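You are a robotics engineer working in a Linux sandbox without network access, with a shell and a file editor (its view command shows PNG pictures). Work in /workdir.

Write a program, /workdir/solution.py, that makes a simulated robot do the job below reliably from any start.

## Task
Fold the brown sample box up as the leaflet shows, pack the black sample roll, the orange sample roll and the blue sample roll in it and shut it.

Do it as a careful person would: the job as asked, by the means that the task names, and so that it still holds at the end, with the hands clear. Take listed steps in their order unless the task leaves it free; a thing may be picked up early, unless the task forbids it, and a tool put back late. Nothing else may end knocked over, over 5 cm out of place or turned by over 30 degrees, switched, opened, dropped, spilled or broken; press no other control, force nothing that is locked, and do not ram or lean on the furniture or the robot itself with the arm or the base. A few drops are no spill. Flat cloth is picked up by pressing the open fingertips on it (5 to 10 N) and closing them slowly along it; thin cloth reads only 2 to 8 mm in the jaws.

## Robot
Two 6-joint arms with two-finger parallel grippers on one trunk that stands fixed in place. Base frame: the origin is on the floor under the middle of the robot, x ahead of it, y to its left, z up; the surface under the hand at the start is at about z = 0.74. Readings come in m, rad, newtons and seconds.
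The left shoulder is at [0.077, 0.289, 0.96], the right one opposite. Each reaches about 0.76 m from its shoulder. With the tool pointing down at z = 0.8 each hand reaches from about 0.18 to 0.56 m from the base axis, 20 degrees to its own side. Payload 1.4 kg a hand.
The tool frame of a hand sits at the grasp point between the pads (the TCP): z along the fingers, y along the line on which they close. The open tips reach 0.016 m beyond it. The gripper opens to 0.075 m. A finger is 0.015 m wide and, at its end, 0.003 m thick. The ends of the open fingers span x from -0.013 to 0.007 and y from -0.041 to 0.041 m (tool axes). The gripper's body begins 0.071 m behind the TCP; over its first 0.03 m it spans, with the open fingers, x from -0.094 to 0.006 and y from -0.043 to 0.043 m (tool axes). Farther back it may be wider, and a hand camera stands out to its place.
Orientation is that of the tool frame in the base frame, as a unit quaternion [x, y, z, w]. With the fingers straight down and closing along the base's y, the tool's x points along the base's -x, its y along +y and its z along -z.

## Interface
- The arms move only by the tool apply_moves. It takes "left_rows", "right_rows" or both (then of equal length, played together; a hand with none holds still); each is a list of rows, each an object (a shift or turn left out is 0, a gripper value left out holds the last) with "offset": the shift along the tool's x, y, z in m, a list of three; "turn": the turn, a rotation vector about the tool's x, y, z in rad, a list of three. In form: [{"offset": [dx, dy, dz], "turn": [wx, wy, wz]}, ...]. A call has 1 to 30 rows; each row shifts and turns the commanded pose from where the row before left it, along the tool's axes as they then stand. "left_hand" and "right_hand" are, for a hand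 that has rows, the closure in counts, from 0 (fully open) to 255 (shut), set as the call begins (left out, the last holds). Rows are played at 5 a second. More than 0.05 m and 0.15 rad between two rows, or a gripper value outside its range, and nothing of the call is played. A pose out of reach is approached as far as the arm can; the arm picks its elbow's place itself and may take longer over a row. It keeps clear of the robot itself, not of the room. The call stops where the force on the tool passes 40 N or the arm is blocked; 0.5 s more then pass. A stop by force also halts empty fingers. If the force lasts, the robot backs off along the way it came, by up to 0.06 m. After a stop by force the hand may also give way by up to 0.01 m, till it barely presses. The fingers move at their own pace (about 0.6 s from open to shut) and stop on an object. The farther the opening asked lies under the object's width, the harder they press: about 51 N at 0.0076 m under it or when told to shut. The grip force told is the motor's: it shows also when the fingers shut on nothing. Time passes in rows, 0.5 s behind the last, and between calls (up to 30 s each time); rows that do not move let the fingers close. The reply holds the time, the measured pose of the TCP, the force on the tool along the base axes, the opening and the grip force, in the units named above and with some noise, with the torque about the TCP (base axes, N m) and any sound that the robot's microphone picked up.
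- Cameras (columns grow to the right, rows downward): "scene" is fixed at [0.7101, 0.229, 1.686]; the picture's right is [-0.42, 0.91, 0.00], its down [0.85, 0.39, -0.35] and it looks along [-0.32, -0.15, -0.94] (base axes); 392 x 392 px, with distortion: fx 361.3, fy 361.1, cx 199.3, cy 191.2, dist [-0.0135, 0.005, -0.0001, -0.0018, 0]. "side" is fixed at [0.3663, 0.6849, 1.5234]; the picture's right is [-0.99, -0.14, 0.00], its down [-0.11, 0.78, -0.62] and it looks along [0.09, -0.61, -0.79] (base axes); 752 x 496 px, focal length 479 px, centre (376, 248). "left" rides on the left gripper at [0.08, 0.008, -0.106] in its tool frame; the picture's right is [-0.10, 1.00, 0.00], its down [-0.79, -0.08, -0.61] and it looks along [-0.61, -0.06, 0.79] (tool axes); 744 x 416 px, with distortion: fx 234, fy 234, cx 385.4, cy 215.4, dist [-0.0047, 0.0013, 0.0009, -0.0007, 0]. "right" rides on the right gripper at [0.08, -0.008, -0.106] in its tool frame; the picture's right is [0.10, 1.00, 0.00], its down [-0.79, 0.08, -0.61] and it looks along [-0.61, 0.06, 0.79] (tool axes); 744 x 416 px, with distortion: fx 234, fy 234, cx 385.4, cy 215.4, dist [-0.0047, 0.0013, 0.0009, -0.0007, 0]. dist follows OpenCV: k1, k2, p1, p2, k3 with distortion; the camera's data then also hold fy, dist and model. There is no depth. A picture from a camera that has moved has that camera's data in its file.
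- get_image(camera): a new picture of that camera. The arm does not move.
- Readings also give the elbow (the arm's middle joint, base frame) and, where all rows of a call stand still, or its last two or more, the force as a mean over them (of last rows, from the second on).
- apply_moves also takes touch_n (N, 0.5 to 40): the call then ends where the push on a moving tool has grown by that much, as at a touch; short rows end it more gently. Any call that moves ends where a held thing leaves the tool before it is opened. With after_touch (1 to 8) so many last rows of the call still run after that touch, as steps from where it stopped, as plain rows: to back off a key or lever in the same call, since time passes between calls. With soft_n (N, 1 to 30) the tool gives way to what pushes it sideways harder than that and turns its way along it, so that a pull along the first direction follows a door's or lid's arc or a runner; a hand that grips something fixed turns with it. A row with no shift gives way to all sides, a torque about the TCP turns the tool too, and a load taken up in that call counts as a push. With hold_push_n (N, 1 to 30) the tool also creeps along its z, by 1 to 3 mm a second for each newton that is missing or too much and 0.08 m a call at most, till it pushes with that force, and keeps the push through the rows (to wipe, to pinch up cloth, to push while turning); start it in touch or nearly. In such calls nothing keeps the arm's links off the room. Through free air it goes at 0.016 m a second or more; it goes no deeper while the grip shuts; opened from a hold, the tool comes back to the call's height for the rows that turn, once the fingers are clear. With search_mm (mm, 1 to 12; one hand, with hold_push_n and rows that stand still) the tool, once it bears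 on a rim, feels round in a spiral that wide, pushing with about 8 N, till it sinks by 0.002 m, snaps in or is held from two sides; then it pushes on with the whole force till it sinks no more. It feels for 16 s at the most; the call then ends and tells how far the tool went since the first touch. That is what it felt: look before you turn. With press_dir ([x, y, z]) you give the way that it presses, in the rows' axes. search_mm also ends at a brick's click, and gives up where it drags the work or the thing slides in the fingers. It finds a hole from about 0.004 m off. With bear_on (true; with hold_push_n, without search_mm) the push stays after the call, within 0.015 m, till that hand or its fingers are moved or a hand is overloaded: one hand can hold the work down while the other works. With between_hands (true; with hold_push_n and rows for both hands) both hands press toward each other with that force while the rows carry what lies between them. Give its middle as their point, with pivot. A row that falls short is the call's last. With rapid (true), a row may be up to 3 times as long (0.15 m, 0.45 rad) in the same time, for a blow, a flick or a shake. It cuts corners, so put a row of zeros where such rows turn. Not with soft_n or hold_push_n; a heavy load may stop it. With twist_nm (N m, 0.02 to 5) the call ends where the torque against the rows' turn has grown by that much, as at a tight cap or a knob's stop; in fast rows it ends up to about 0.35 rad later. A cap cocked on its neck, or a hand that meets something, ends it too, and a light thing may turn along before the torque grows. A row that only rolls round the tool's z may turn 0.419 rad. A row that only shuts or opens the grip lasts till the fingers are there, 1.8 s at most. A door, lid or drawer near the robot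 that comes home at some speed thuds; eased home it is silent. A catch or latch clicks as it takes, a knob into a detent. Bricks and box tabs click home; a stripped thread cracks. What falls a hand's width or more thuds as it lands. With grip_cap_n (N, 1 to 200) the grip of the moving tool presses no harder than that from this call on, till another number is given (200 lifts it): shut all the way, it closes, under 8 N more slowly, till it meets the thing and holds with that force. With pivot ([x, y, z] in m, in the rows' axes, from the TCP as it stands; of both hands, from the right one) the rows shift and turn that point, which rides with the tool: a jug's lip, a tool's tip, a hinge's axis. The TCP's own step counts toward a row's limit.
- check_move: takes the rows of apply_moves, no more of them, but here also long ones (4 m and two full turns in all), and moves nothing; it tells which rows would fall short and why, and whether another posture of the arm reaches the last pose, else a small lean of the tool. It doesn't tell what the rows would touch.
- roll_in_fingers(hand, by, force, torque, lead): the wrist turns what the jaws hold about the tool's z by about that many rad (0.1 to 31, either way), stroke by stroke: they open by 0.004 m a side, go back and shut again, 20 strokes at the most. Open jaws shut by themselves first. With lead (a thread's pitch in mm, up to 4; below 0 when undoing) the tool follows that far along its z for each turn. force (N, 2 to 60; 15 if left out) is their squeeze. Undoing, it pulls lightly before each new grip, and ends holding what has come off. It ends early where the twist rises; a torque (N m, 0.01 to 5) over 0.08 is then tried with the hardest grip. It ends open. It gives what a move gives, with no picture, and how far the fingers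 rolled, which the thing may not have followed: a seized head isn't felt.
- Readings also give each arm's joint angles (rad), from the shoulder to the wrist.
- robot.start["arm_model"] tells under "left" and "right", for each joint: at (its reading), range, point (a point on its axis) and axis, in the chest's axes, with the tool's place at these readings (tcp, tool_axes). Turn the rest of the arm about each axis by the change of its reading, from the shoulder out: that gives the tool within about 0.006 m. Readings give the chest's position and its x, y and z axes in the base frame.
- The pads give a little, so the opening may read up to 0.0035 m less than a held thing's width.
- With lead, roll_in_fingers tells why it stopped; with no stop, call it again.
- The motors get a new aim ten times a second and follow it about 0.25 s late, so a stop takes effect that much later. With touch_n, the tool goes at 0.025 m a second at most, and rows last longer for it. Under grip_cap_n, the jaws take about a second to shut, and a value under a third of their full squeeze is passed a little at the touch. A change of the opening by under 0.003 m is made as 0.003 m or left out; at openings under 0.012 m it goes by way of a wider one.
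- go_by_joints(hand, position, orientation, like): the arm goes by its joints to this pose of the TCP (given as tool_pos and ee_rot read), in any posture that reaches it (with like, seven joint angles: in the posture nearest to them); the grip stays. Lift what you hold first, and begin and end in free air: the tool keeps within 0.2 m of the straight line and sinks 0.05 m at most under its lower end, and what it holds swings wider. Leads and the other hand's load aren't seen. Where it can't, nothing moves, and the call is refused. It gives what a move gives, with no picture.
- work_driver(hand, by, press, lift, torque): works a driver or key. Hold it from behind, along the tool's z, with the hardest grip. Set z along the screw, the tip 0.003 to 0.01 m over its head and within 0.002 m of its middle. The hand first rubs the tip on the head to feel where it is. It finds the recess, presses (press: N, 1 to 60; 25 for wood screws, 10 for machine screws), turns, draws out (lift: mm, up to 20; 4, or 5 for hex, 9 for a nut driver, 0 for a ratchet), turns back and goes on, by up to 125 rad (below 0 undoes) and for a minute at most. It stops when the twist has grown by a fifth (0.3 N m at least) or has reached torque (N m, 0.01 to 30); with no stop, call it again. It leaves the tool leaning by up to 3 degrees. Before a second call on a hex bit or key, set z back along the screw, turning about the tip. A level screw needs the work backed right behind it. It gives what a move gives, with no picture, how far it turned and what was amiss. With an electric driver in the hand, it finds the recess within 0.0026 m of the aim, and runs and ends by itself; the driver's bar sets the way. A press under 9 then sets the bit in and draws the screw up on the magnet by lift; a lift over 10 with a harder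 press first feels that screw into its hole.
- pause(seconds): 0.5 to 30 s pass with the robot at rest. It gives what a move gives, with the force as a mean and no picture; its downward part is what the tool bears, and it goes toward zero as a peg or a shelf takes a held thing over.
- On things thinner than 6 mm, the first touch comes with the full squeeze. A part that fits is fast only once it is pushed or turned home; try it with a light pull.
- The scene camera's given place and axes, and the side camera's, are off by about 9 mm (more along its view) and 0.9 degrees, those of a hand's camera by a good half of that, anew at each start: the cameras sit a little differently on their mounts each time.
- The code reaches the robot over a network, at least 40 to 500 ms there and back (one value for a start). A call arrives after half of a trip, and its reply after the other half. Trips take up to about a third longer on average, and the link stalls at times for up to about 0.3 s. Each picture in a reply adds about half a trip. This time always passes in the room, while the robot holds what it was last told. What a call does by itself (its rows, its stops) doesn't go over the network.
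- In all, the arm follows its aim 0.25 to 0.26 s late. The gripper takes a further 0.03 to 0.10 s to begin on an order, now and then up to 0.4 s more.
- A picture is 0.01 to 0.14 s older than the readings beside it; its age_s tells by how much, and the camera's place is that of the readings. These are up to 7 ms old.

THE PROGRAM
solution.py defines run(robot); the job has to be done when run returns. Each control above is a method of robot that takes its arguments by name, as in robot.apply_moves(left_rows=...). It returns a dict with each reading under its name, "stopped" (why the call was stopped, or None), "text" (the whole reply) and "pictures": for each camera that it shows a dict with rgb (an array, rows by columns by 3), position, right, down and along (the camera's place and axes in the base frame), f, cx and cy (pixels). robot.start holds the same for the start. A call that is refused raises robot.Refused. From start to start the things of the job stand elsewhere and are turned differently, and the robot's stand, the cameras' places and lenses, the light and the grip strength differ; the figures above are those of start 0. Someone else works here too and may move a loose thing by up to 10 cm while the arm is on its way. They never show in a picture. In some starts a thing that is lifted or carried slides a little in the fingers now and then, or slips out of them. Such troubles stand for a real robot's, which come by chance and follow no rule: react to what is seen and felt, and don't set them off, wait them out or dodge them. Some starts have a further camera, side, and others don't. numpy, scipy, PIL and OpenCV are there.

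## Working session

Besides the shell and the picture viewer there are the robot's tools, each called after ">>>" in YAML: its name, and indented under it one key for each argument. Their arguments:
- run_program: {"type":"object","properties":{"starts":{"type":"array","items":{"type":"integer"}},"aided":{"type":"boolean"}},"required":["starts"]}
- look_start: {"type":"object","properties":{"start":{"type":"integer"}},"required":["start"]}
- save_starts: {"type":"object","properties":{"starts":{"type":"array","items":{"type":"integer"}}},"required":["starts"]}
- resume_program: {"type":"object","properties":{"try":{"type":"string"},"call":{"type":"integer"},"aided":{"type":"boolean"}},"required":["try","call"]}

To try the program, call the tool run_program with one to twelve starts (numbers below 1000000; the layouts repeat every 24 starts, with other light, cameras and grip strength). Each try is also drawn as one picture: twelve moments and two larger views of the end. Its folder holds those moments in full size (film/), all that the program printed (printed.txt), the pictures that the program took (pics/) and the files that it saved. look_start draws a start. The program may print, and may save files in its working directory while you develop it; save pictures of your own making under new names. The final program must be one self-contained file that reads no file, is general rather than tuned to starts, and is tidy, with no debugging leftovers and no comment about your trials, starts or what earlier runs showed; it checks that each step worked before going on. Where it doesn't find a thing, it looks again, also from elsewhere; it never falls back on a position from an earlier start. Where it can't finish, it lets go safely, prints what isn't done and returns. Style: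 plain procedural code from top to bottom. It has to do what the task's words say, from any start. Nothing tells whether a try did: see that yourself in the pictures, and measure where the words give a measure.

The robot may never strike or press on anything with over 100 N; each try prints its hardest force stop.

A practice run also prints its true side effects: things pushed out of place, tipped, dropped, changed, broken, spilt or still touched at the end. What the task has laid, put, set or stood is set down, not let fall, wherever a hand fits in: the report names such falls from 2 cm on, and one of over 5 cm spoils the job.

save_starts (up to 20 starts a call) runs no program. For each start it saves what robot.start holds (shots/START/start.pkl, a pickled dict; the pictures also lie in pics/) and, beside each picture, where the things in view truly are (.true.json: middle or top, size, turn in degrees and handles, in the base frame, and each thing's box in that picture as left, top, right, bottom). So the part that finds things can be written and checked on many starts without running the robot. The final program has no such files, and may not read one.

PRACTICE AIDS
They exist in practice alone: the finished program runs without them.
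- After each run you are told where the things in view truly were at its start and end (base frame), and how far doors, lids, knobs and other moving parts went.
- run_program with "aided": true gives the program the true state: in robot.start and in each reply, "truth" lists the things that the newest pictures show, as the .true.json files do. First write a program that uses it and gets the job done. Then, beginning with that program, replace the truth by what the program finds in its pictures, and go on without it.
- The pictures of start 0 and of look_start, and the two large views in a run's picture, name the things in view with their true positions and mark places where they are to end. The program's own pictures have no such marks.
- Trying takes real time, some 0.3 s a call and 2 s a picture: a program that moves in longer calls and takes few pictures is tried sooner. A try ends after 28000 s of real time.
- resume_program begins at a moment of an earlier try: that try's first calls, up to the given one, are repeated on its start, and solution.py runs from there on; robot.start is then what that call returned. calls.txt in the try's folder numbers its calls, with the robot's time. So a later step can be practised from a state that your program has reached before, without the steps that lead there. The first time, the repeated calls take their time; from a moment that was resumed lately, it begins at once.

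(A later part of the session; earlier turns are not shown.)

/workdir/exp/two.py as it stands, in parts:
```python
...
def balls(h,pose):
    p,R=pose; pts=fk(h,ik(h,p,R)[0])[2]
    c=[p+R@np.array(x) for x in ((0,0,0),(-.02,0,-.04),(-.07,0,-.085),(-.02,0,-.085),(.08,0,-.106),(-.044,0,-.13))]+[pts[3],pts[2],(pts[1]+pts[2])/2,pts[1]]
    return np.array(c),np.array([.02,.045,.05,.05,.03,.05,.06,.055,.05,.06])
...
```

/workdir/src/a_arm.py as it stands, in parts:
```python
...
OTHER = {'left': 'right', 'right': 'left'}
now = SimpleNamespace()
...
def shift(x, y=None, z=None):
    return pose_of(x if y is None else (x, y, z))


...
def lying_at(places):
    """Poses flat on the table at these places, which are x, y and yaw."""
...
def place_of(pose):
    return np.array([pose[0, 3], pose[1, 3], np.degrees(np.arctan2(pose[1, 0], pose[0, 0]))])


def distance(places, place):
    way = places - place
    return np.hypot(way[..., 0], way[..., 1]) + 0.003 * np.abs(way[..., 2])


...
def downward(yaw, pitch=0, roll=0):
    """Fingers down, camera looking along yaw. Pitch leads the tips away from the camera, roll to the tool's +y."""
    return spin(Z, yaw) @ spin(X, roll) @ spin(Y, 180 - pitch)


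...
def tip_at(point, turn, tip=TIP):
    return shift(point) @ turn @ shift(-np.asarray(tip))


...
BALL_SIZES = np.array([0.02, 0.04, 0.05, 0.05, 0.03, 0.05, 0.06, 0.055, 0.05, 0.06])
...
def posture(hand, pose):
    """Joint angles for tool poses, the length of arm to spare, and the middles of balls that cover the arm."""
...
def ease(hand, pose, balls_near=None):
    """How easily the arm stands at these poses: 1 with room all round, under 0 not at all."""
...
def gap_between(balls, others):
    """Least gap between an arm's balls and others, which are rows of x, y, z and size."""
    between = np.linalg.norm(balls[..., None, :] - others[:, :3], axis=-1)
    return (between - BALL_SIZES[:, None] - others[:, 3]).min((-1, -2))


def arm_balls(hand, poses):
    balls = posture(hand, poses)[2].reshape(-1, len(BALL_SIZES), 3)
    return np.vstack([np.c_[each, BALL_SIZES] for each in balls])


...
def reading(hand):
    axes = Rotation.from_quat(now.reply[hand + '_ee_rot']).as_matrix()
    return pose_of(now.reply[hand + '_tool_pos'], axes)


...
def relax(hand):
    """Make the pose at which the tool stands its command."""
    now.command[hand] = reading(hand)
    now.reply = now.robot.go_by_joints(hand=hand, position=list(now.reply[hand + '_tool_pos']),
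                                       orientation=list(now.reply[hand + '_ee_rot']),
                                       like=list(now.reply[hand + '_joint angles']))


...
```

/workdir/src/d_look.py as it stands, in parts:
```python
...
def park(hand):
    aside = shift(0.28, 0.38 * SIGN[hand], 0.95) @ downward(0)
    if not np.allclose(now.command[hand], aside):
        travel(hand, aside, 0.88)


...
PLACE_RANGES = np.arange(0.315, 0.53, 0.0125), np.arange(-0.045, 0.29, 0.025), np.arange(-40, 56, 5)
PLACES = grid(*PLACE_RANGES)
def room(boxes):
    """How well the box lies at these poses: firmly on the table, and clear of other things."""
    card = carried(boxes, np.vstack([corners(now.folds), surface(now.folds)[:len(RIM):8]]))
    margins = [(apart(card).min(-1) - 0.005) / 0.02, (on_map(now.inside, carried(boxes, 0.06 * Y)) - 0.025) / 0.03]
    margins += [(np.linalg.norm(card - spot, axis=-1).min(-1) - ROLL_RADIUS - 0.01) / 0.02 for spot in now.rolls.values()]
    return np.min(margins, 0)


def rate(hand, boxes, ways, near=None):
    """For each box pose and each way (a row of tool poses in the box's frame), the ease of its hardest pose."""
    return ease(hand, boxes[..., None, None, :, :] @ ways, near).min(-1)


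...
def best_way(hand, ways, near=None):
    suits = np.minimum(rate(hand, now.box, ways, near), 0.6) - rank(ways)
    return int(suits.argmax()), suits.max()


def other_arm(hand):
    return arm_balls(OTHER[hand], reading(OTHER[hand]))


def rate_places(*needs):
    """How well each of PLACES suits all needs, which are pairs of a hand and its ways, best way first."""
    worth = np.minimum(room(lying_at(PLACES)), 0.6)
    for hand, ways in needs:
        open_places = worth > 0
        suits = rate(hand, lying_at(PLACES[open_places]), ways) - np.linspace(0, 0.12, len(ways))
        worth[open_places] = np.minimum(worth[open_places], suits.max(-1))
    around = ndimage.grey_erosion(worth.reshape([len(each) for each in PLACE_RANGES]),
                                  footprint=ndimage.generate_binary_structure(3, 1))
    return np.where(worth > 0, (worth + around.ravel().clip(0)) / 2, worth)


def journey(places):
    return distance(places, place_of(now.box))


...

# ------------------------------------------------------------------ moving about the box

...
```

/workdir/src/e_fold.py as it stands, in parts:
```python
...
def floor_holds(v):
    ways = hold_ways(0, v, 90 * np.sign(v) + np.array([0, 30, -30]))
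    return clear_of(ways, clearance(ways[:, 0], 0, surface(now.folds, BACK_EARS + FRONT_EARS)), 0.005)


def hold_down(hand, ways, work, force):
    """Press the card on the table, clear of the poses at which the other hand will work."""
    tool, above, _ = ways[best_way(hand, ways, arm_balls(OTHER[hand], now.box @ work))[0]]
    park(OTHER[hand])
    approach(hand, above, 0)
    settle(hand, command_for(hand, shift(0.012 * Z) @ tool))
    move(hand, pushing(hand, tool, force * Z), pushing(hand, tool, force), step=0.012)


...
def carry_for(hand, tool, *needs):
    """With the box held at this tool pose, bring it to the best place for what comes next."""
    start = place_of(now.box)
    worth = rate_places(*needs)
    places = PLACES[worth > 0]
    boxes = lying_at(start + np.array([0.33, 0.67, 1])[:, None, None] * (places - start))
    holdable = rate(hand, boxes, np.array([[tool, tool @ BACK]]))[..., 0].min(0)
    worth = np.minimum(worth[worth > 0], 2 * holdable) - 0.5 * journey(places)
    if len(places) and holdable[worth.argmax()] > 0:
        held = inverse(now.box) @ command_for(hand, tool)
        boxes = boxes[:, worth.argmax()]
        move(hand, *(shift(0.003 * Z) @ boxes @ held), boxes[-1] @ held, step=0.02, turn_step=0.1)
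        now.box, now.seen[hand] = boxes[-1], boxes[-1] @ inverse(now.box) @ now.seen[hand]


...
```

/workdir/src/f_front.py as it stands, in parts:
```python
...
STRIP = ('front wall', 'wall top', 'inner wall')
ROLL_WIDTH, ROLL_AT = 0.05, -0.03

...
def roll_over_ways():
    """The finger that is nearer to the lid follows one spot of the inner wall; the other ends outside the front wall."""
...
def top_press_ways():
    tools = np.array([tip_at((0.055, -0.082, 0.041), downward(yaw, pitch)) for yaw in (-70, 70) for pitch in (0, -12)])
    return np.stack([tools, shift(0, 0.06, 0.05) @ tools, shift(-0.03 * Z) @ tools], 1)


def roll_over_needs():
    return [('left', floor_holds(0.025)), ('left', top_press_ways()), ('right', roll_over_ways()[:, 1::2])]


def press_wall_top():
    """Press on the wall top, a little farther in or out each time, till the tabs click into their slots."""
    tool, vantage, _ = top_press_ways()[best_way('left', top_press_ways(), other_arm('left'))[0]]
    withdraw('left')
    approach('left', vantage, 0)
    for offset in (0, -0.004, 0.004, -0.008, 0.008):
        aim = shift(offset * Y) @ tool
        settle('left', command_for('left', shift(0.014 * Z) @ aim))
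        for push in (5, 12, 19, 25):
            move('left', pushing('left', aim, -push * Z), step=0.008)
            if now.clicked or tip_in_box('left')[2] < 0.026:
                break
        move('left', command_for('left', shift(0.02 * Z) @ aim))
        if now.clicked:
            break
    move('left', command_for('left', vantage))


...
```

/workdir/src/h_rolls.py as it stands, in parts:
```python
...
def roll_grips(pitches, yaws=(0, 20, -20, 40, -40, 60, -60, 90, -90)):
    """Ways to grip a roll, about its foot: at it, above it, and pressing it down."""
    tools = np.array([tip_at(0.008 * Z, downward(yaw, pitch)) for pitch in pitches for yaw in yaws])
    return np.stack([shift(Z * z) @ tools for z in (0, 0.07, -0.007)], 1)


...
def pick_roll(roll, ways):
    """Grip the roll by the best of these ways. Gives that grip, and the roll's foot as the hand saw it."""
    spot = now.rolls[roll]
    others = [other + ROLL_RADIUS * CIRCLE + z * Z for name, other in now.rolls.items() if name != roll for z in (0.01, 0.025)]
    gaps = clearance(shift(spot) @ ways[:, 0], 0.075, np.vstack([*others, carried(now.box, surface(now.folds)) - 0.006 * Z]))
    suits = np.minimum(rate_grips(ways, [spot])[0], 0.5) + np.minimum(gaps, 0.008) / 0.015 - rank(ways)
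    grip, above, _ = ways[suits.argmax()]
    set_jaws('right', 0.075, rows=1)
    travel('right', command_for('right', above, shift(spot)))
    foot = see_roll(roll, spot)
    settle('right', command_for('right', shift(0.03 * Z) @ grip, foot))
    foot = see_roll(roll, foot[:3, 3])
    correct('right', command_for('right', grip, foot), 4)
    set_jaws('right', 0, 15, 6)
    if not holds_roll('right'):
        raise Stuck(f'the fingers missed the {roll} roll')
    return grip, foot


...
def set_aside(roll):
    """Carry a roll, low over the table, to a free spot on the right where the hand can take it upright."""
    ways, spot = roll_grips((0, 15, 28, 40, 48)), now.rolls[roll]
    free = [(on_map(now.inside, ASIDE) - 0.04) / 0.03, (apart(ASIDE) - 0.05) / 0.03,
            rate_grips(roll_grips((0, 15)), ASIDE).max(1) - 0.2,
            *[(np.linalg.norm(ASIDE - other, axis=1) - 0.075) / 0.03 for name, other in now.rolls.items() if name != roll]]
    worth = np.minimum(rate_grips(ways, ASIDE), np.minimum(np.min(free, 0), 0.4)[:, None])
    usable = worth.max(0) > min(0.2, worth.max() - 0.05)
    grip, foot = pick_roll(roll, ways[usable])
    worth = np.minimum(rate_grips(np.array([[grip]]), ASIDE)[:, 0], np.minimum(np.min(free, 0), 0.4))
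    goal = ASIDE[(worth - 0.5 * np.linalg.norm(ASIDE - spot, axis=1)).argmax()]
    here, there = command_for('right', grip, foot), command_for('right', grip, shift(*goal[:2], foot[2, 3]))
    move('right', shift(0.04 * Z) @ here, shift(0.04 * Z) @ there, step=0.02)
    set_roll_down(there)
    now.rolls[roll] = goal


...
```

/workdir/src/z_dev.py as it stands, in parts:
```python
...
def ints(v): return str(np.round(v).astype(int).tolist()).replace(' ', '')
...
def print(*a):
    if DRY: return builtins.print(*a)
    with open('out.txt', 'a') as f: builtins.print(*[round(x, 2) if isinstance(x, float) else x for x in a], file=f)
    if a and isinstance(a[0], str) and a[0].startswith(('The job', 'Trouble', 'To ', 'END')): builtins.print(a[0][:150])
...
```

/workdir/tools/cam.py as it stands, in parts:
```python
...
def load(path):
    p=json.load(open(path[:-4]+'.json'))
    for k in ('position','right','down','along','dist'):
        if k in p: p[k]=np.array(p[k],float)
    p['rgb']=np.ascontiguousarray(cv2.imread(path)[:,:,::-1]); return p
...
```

View /workdir/v/a.png

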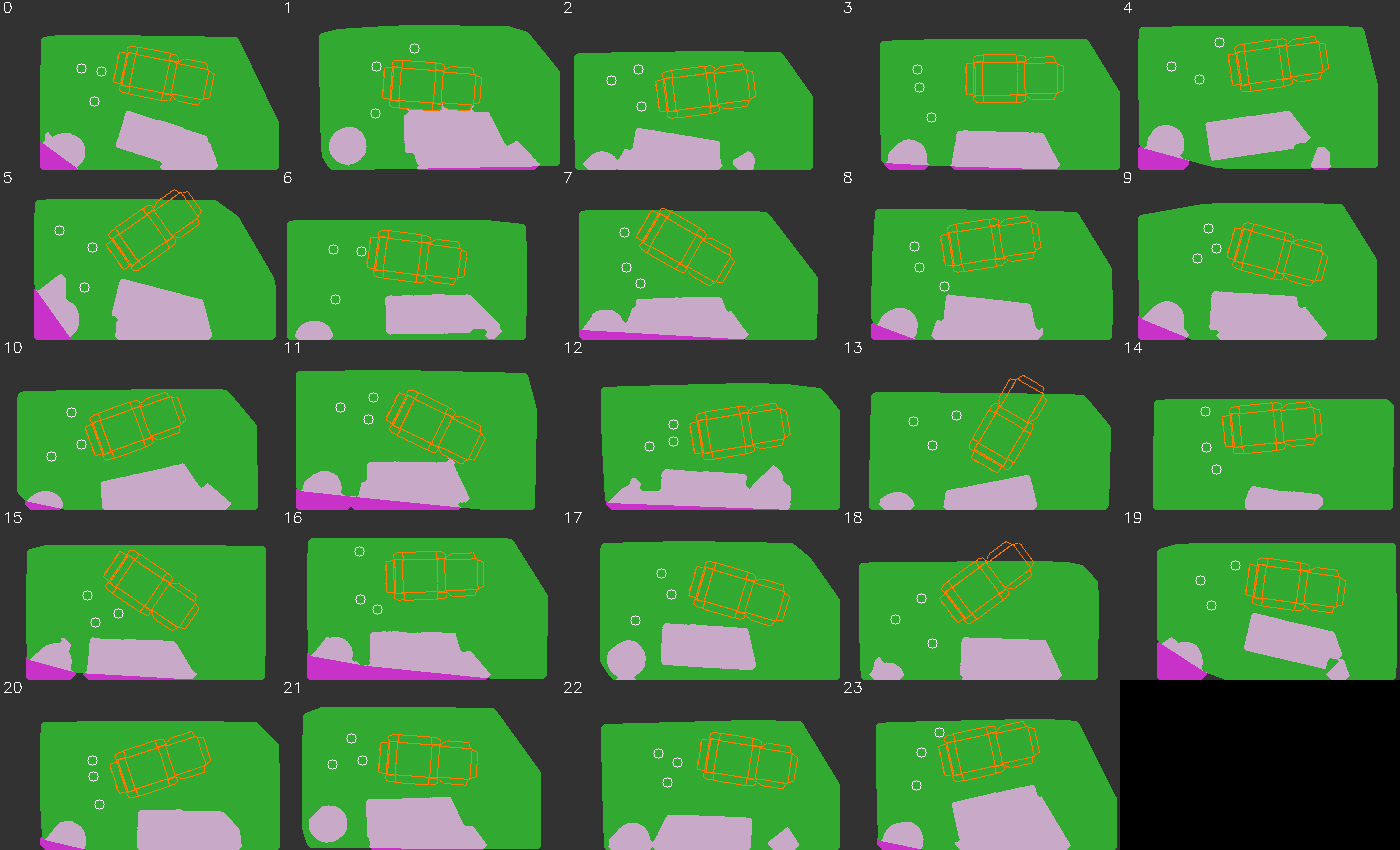

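```bash
cd /workdir; python3 - <<'E'
p='src/h_rolls.py'; s=open(p).read()
s=s.replace('''    """Ways to grip a roll, about its foot: at it, above it, and pressing it down."""
    tools = np.array([tip_at(0.008 * Z, downward(yaw, pitch)) for pitch in pitches for yaw in yaws])
    return np.stack([shift(Z * z) @ tools for z in (0, 0.07, -0.007)], 1)''','''    """Ways to grip a roll, about its foot: at it and above it."""
    tools = np.array([tip_at((0.008 + pitch / 1e4) * Z, downward(yaw, pitch)) for pitch in pitches for yaw in yaws])
    return np.stack([tools, shift(0.07 * Z) @ tools], 1)''').replace("grip, above, _ = ways[suits","grip, above = ways[suits").replace("(0, 15, 28, 40, 48)","(0, 15, 28, 38, 44, 50)")
open(p,'w').write(s)
p='src/a_arm.py'; s=open(p).read()
s=s.replace('''    between = np.linalg.norm(balls[..., None, :] - others[:, :3], axis=-1)
    return (between - BALL_SIZES[:, None] - others[:, 3]).min((-1, -2))''','''    between = np.linalg.norm(balls[..., None, :] - others[..., None, :, :3], axis=-1)
    return (between - BALL_SIZES[:, None] - others[..., None, :, 3]).min((-1, -2))''')
s=s.replace('''    balls = posture(hand, poses)[2].reshape(-1, len(BALL_SIZES), 3)
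    return np.vstack([np.c_[each, BALL_SIZES] for each in balls])''','''    balls = posture(hand, poses)[2]
    return np.concatenate([balls, 0 * balls[..., :1] + BALL_SIZES[:, None]], -1)''')
open(p,'w').write(s)
p='src/e_fold.py'; s=open(p).read()
s=s.replace("arm_balls(OTHER[hand], now.box @ work))[0]]","arm_balls(OTHER[hand], now.box @ work).reshape(-1, 4))[0]]")
open(p,'w').write(s)
p='src/d_look.py'; s=open(p).read()
a=s.index('def rate_places'); b=s.index('# ------------------------------------------------------------------ moving about')
s=s[:a]+'''def meets(boxes, hand, ways, beside=None):
    """How well box poses meet a need: a hand, its ways (best first), and maybe the other hand's pose meanwhile."""
    near = None if beside is None else arm_balls(OTHER[hand], boxes[..., None, None, :, :] @ beside)
    return (rate(hand, boxes, ways, near) - np.linspace(0, 0.12, len(ways))).max(-1)


def rate_places(*needs):
    """How well each of PLACES, and those around it, meet all the needs."""
    worth = np.minimum(room(lying_at(PLACES)), 0.6)
    for need in needs:
        worth[worth > 0] = np.minimum(worth[worth > 0], meets(lying_at(PLACES[worth > 0]), *need))
    around = ndimage.grey_erosion(worth.reshape([len(each) for each in PLACE_RANGES]),
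                                  footprint=ndimage.generate_binary_structure(3, 1))
    return np.where(worth > 0, (worth + around.ravel().clip(0)) / 2, worth)


def detour(places):
    """What it costs to bring the box to these places, and from there back to the middle between the arms."""
    return 0.5 * distance(places, place_of(now.box)) + 0.3 * distance(places, (0.41, 0.07, 5))


def better_place(*needs):
    """A place that meets the needs, or None if the box may stay where it is."""
    here = min(room(now.box), *[meets(now.box, *need) for need in needs])
    if here < 0.25:
        worth = rate_places(*needs)
        if here < min(0.6 * worth.max(), worth.max()):
            return PLACES[(worth - detour(PLACES)).argmax()]
    return None


'''+s[b:]
open(p,'w').write(s)
p='src/e_fold.py'; s=open(p).read()
s=s.replace("- 0.5 * journey(places)","- detour(places)"); open(p,'w').write(s)
p='src/f_front.py'; s=open(p).read()
s=s.replace("""    return [('left', floor_holds(0.025)), ('left', top_press_ways()), ('right', roll_over_ways()[:, 1::2])]""","""    ways = roll_over_ways()
    return [('right', ways[:, 1::2]), ('left', top_press_ways()), ('left', top_press_ways()[:, :1], ways[0, -2]),
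            ('left', floor_holds(0.025))]""")
s=s.replace("top_press_ways()[best_way('left', top_press_ways(), other_arm('left'))[0]]","top_press_ways()[best_way('left', top_press_ways()[:, :2], other_arm('left'))[0]]")
open(p,'w').write(s)
E
./mk -; for s in 14 18; do python3 tools/dry.py $s > /tmp/d$s 2>&1 & done; wait; cut -c1-140 /tmp/d14 /tmp/d18 | grep -v "better_place"
```

```text
0 t0 == 1 find the rolls a0 cpu4:  box[492,88,6]
33 t55 == 2 move the rolls out of the way a0 cpu4:  box[492,88,6]
41 t72  drag_to  box[440,80,35]
70 t141  carry_for LS35 RS80 box[440,80,35]
74 t168  carry_for RS88 RFE-18 RBE-18 box[440,80,35]
83 t183  carry_for LS88 box[440,80,55]
87 t212  carry_for LFE-18 LBE-18 box[428,105,0]
91 t219 == 3 fold the side walls up a0 cpu8:  box[428,105,0]
121 t310 == 4 fold the back ears in a0 cpu9: LBE90 RBE90 box[428,105,0]
128 t327  carry_for  box[403,-45,10]
159 t418 == 5 fold the front ears in a0 cpu10: LFE86 RFE86 box[403,-45,10]
169 t451  carry_for FW28 box[390,30,0]
173 t459 == 6 raise the front wall a0 cpu11:  box[390,30,0]
   !!! arms right -0.001 ['travel', 'park', 'overlook']
204 t516 == 7 roll the inner wall over a0 cpu12: LFE90 RFE90 FW89 WT86 IW94 box[390,30,0]
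226 t584 == 8 raise the back wall a0 cpu12: BW36 LID10 box[390,30,0]
228 t587  carry_for  box[428,55,30]
243 t648  carry_for RW90 box[440,55,-15]
258 t675  carry_for LW59 box[428,55,10]
272 t732 == 9 fold the lid's wings in a0 cpu20: LW90 box[428,55,10]
285 t783 == 10 fold the lid's flap in a0 cpu20: FL88 box[428,55,10]
287 t785  carry_for  box[415,5,10]
301 t841 == 11 stand the lid up a0 cpu21: BW47 box[415,5,10]
321 t875 == 12 pack the black roll a0 cpu21:  box[415,5,10]
337 t901 == 13 pack the orange roll a0 cpu22:  box[415,5,10]
353 t929 == 14 pack the blue roll a0 cpu22:  box[415,5,10]
376 t987 == 15 shut the lid a0 cpu22: BW90 LID88 box[415,5,10]
END step 15 t991 LS88 RS88 LFE90 RFE90 LBE90 RBE90 FW89 WT86 IW94 BW90 LID88 FL88 LW90 RW90
0 t0 == 1 find the rolls a0 cpu4:  box[452,79,37]
33 t56 == 2 move the rolls out of the way a0 cpu4:  box[452,79,37]
62 t124  carry_for LS35 RS80 box[453,80,35]
66 t151  carry_for RS88 RFE-18 RBE-18 box[453,80,35]
75 t165  carry_for LS88 box[403,80,55]
79 t194  carry_for LFE-18 LBE-18 box[403,80,-5]
83 t203 == 3 fold the side walls up a0 cpu7:  box[403,80,-5]
113 t295 == 4 fold the back ears in a0 cpu8: LBE90 RBE90 box[403,80,-5]
120 t313  carry_for  box[378,-20,15]
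151 t405 == 5 fold the front ears in a0 cpu9: LFE86 RFE86 box[378,-20,15]
161 t437  carry_for FW28 box[390,30,0]
165 t446 == 6 raise the front wall a0 cpu10:  box[390,30,0]
   poor way press_wall_top left 3 -0.16
   !!! arms left -0.001 ['press_wall_top', 'roll_front_wall_over', 'carry_out']
   !!! arms right -0.008 ['roll_front_wall_over', 'carry_out', 'carry_out']
196 t502 == 7 roll the inner wall over a0 cpu11: LFE90 RFE90 FW89 WT86 IW94 box[390,30,0]
218 t570 == 8 raise the back wall a0 cpu11: BW36 LID10 box[390,30,0]
220 t574  carry_for  box[390,30,25]
235 t634  carry_for RW90 box[415,55,-20]
250 t661  carry_for LW59 box[428,55,10]
264 t717 == 9 fold the lid's wings in a0 cpu21: LW90 box[428,55,10]
277 t768 == 10 fold the lid's flap in a0 cpu21: FL88 box[428,55,10]
279 t771  carry_for  box[390,30,5]
293 t827 == 11 stand the lid up a0 cpu22: BW47 box[390,30,5]
313 t862 == 12 pack the black roll a0 cpu23:  box[390,30,5]
329 t890 == 13 pack the orange roll a0 cpu23:  box[390,30,5]
345 t917 == 14 pack the blue roll a0 cpu23:  box[390,30,5]
368 t974 == 15 shut the lid a0 cpu23: BW90 LID88 box[390,30,5]
END step 15 t978 LS88 RS88 LFE90 RFE90 LBE90 RBE90 FW89 WT86 IW94 BW90 LID88 FL88 LW90 RW90
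```

```bash
cd /workdir; python3 - <<'E'
exec(open('/workdir/tools/N.py').read())
vars(now).update(pickle.load(open('/tmp/dry18/state_6.pkl','rb'))[1])
N=roll_over_needs()
for n in N: print(meets(now.box,*n))
W=rate_places(*N); print(W.max(),PLACES[W.argmax()],(W>.15).sum())
ways=roll_over_ways()
for place in ((.39,.03,0),(.39,.1,15),(.4,.18,20)):
  B=lying_at(place); o=arm_balls('right',B@ways[0,-2]); print(place)
  for yaw in (-110,-90,-70,-50,-30,30,50,70,90,110):
    r=[]
    for u in (.055,.065):
     for pitch,roll in ((0,0),(-12,0),(12,0),(0,10),(0,-10),(-25,0)):
      t=B@tip_at((u,-.082,.041),downward(yaw,pitch,roll)); r.append('%4.0f/%.1f'%(1000*gap_between(posture('left',t)[2],o),ease('left',t)))
    print(yaw,*r)
E
```

```text
0.5604054030384769
0.522459034630716
0.3125218773084223
1.0
0.36543397315707343 [ 0.378  0.23  15.   ] 455
(0.39, 0.03, 0)
-110  -13/-0.3  -14/-0.9  -11/0.2  -30/0.7    4/-1.3  -36/-1.6   -3/-0.5   -8/-1.1   -2/0.0  -20/0.5   14/-1.5  -31/-1.7
-90   -6/-0.6   -1/-1.6   -8/0.3  -23/0.1   11/-1.4  -19/-2.5    4/-0.8    3/-1.7    2/0.1  -13/-0.0   21/-1.6  -14/-2.7
-70    1/-0.9   12/-2.0   -8/0.3  -14/-0.4   16/-1.4    3/-3.1   10/-1.0   17/-2.2    2/0.1   -5/-0.6   26/-1.5    9/-3.3
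-50   -1/-1.0    2/-2.2   -9/0.4  -21/-0.9   18/-1.1   14/-3.4    4/-1.1    9/-2.4    1/0.2  -16/-1.0   24/-1.3   22/-3.6
-30  -27/-0.9  -13/-2.2  -27/0.3  -45/-1.2   -8/-0.8    9/-3.4  -22/-1.1   -6/-2.4  -25/0.2  -40/-1.4   -3/-1.0   17/-3.6
30  -28/-0.3  -14/-0.7  -29/0.2  -10/-1.3  -47/0.8    8/-1.3  -23/-0.4   -7/-1.0  -28/-0.0   -5/-1.5  -42/0.6   17/-1.6
50   -3/0.1    0/0.0   -9/0.1   16/-1.0  -23/1.0   13/-0.1    3/-0.1    8/-0.2    1/-0.1   22/-1.2  -18/1.0   22/-0.4
70    1/0.4   13/0.6   -8/0.0   16/-0.5  -14/0.4   19/0.8   11/0.3   22/0.7    2/-0.3   26/-0.7   -4/0.4   28/0.9
90   -5/-0.8    1/-0.6   -8/-1.0   12/-0.6  -23/-0.9   12/-0.5    4/-0.7   10/-0.6    2/-1.0   21/-0.6  -13/-0.9   20/-0.5
110  -12/-2.0  -12/-1.9  -10/-2.2    5/-1.8  -30/-2.2   -7/-1.9   -3/-2.0   -3/-1.9   -1/-2.1   15/-1.8  -20/-2.2    1/-1.9
(0.39, 0.1, 15)
-110  -13/0.5  -14/-0.3  -11/1.0  -30/1.0    4/-0.4  -23/-1.0   -3/0.4   -4/-0.3   -2/1.0  -20/1.0   14/-0.6  -18/-1.1
-90   -6/0.2    0/-0.8   -8/1.0  -23/0.9   11/-0.5   -3/-1.8    4/0.1    9/-0.9    2/1.0  -13/0.8   21/-0.6    3/-1.9
-70    1/0.0   12/-1.1   -8/1.0  -14/0.4   16/-0.4   17/-2.3   10/-0.1   22/-1.3    2/1.0   -5/0.2   26/-0.5   20/-2.5
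-50   -1/-0.0    2/-1.3   -9/1.0  -21/-0.0   18/-0.1   14/-2.5    4/-0.2    9/-1.4    1/1.0  -16/-0.2   24/-0.3   22/-2.7
-30  -27/0.0  -13/-1.2  -27/1.0  -45/-0.3   -8/0.3    9/-2.4  -22/-0.1   -6/-1.4  -25/1.0  -40/-0.5   -3/0.1   17/-2.6
30  -28/0.8  -14/0.4  -29/1.0  -10/-0.5  -47/1.0    8/-0.2  -23/0.6   -7/0.2  -28/0.9   -5/-0.5  -42/1.0   17/-0.4
50   -3/1.0    0/1.0   -9/1.0   16/0.0  -23/1.0   13/1.0    3/1.0    8/1.0    1/0.8   22/-0.5  -18/1.0   22/0.9
70    1/0.1   13/0.3   -8/-0.2   16/0.2  -14/0.0   19/0.5   11/0.1   22/0.4    2/-0.1   26/0.2   -4/0.1   28/0.6
90   -5/-1.1    1/-1.0   -8/-1.4   12/-0.9  -23/-1.3   12/-0.9    4/-1.1   10/-0.9    2/-1.3   21/-0.9  -13/-1.2   20/-0.8
110  -12/-2.4  -12/-2.3  -10/-2.5    5/-2.2  -30/-2.6   -7/-2.3   -3/-2.3   -3/-2.2   -1/-2.5   15/-2.1  -20/-2.5    1/-2.2
(0.4, 0.18, 20)
-110  -13/1.0  -14/0.7  -11/1.0  -30/1.0    4/0.3  -10/-0.3   -3/1.0   -4/0.5   -2/1.0  -20/1.0   14/0.1  -21/-0.6
-90   -6/1.0    0/0.0   -8/1.0  -23/1.0   11/0.2  -17/-0.9    4/0.8    1/-0.4    2/1.0  -13/1.0   21/0.0  -15/-1.1
-70    1/0.8    7/-0.5   -8/1.0  -14/1.0   16/0.3   -6/-1.5   10/0.6    9/-0.5    2/1.0   -5/1.0   26/0.1   -4/-1.7
-50   -1/0.7    2/-0.6   -9/1.0  -21/0.7   18/0.5    8/-1.8    4/0.5    9/-0.8    1/1.0  -16/0.6   24/0.3   11/-2.0
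-30  -27/0.7  -13/-0.6  -27/1.0  -45/0.4   -8/0.9    9/-1.8  -22/0.5   -6/-0.7  -25/1.0  -40/0.2   -3/0.7   17/-1.9
30  -28/1.0  -14/0.9  -29/1.0  -10/0.4  -47/1.0    8/0.3  -23/1.0   -7/0.7  -28/1.0   -5/0.2  -42/1.0   17/0.0
50   -3/1.0    0/1.0   -9/1.0   16/0.6  -23/1.0   13/1.0    3/1.0    8/1.0    1/1.0   22/0.5  -18/1.0   22/1.0
70    1/0.4   13/0.7   -8/0.1   16/0.5  -14/0.4   19/0.9   11/0.5   22/0.7    2/0.2   26/0.6   -4/0.4   28/1.0
90   -5/-0.8    1/-0.6   -8/-1.1   12/-0.6  -23/-0.9   12/-0.4    4/-0.7   10/-0.5    2/-1.0   21/-0.6  -13/-0.9   20/-0.4
110  -12/-2.0  -12/-1.9  -10/-2.2    5/-1.8  -30/-2.3   -7/-1.9   -3/-2.0   -3/-1.9   -1/-2.2   15/-1.8  -20/-2.2    1/-1.8
```

```bash
cd /workdir; python3 - <<'E'
p='src/f_front.py'; s=open(p).read()
s=s.replace("ROLL_WIDTH, ROLL_AT = 0.05, -0.03","ROLL_WIDTH, ROLL_AT = 0.05, -0.036")
s=s.replace('''    tools = np.array([tip_at((0.055, -0.082, 0.041), downward(yaw, pitch)) for yaw in (-70, 70) for pitch in (0, -12)])
    return np.stack([tools, shift(0, 0.06, 0.05) @ tools,''','''    tools = np.array([tip_at((0.064, -0.081, 0.041), downward(yaw, pitch))
                      for yaw, pitch in ((-70, 0), (-70, -10), (65, -12), (65, -20))])
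    return np.stack([tools, shift(0.025, 0.04, 0.05) @ tools,''')
s=s.replace("('left', top_press_ways()[:, :1], ways[0, -2])","('left', top_press_ways()[:, :2], ways[0, -2])")
open(p,'w').write(s)
E
cat > exp/i1.py <<'E'
ATTEMPTS = 3; DEV.tmax = 1700
_r2 = get_ready
def get_ready(robot):
    _r2(robot)
    if not DRY:
        a = reading('left'); t = now.reply['t']; relax('left'); print('relax', ints((reading('left') - a)[:3, 3] * 1e4), now.reply['t'] - t); park('left'); print(ints((reading('left') - a)[:3, 3] * 1e4))
E
./mk i1; for s in 7 18; do python3 tools/dry.py $s > /tmp/d$s 2>&1 & done; wait; cut -c1-140 /tmp/d7 /tmp/d18 | grep -E '!!|poor|END|rror|Trou' | grep -v "better_place"
```

```text
   poor way overlook right 4 0.12
END step 15 t976 LS88 RS88 LFE90 RFE90 LBE90 RBE90 FW89 WT86 IW94 BW90 LID88 FL88 LW90 RW90
END step 15 t980 LS88 RS88 LFE90 RFE90 LBE90 RBE90 FW89 WT86 IW94 BW90 LID88 FL88 LW90 RW90
```

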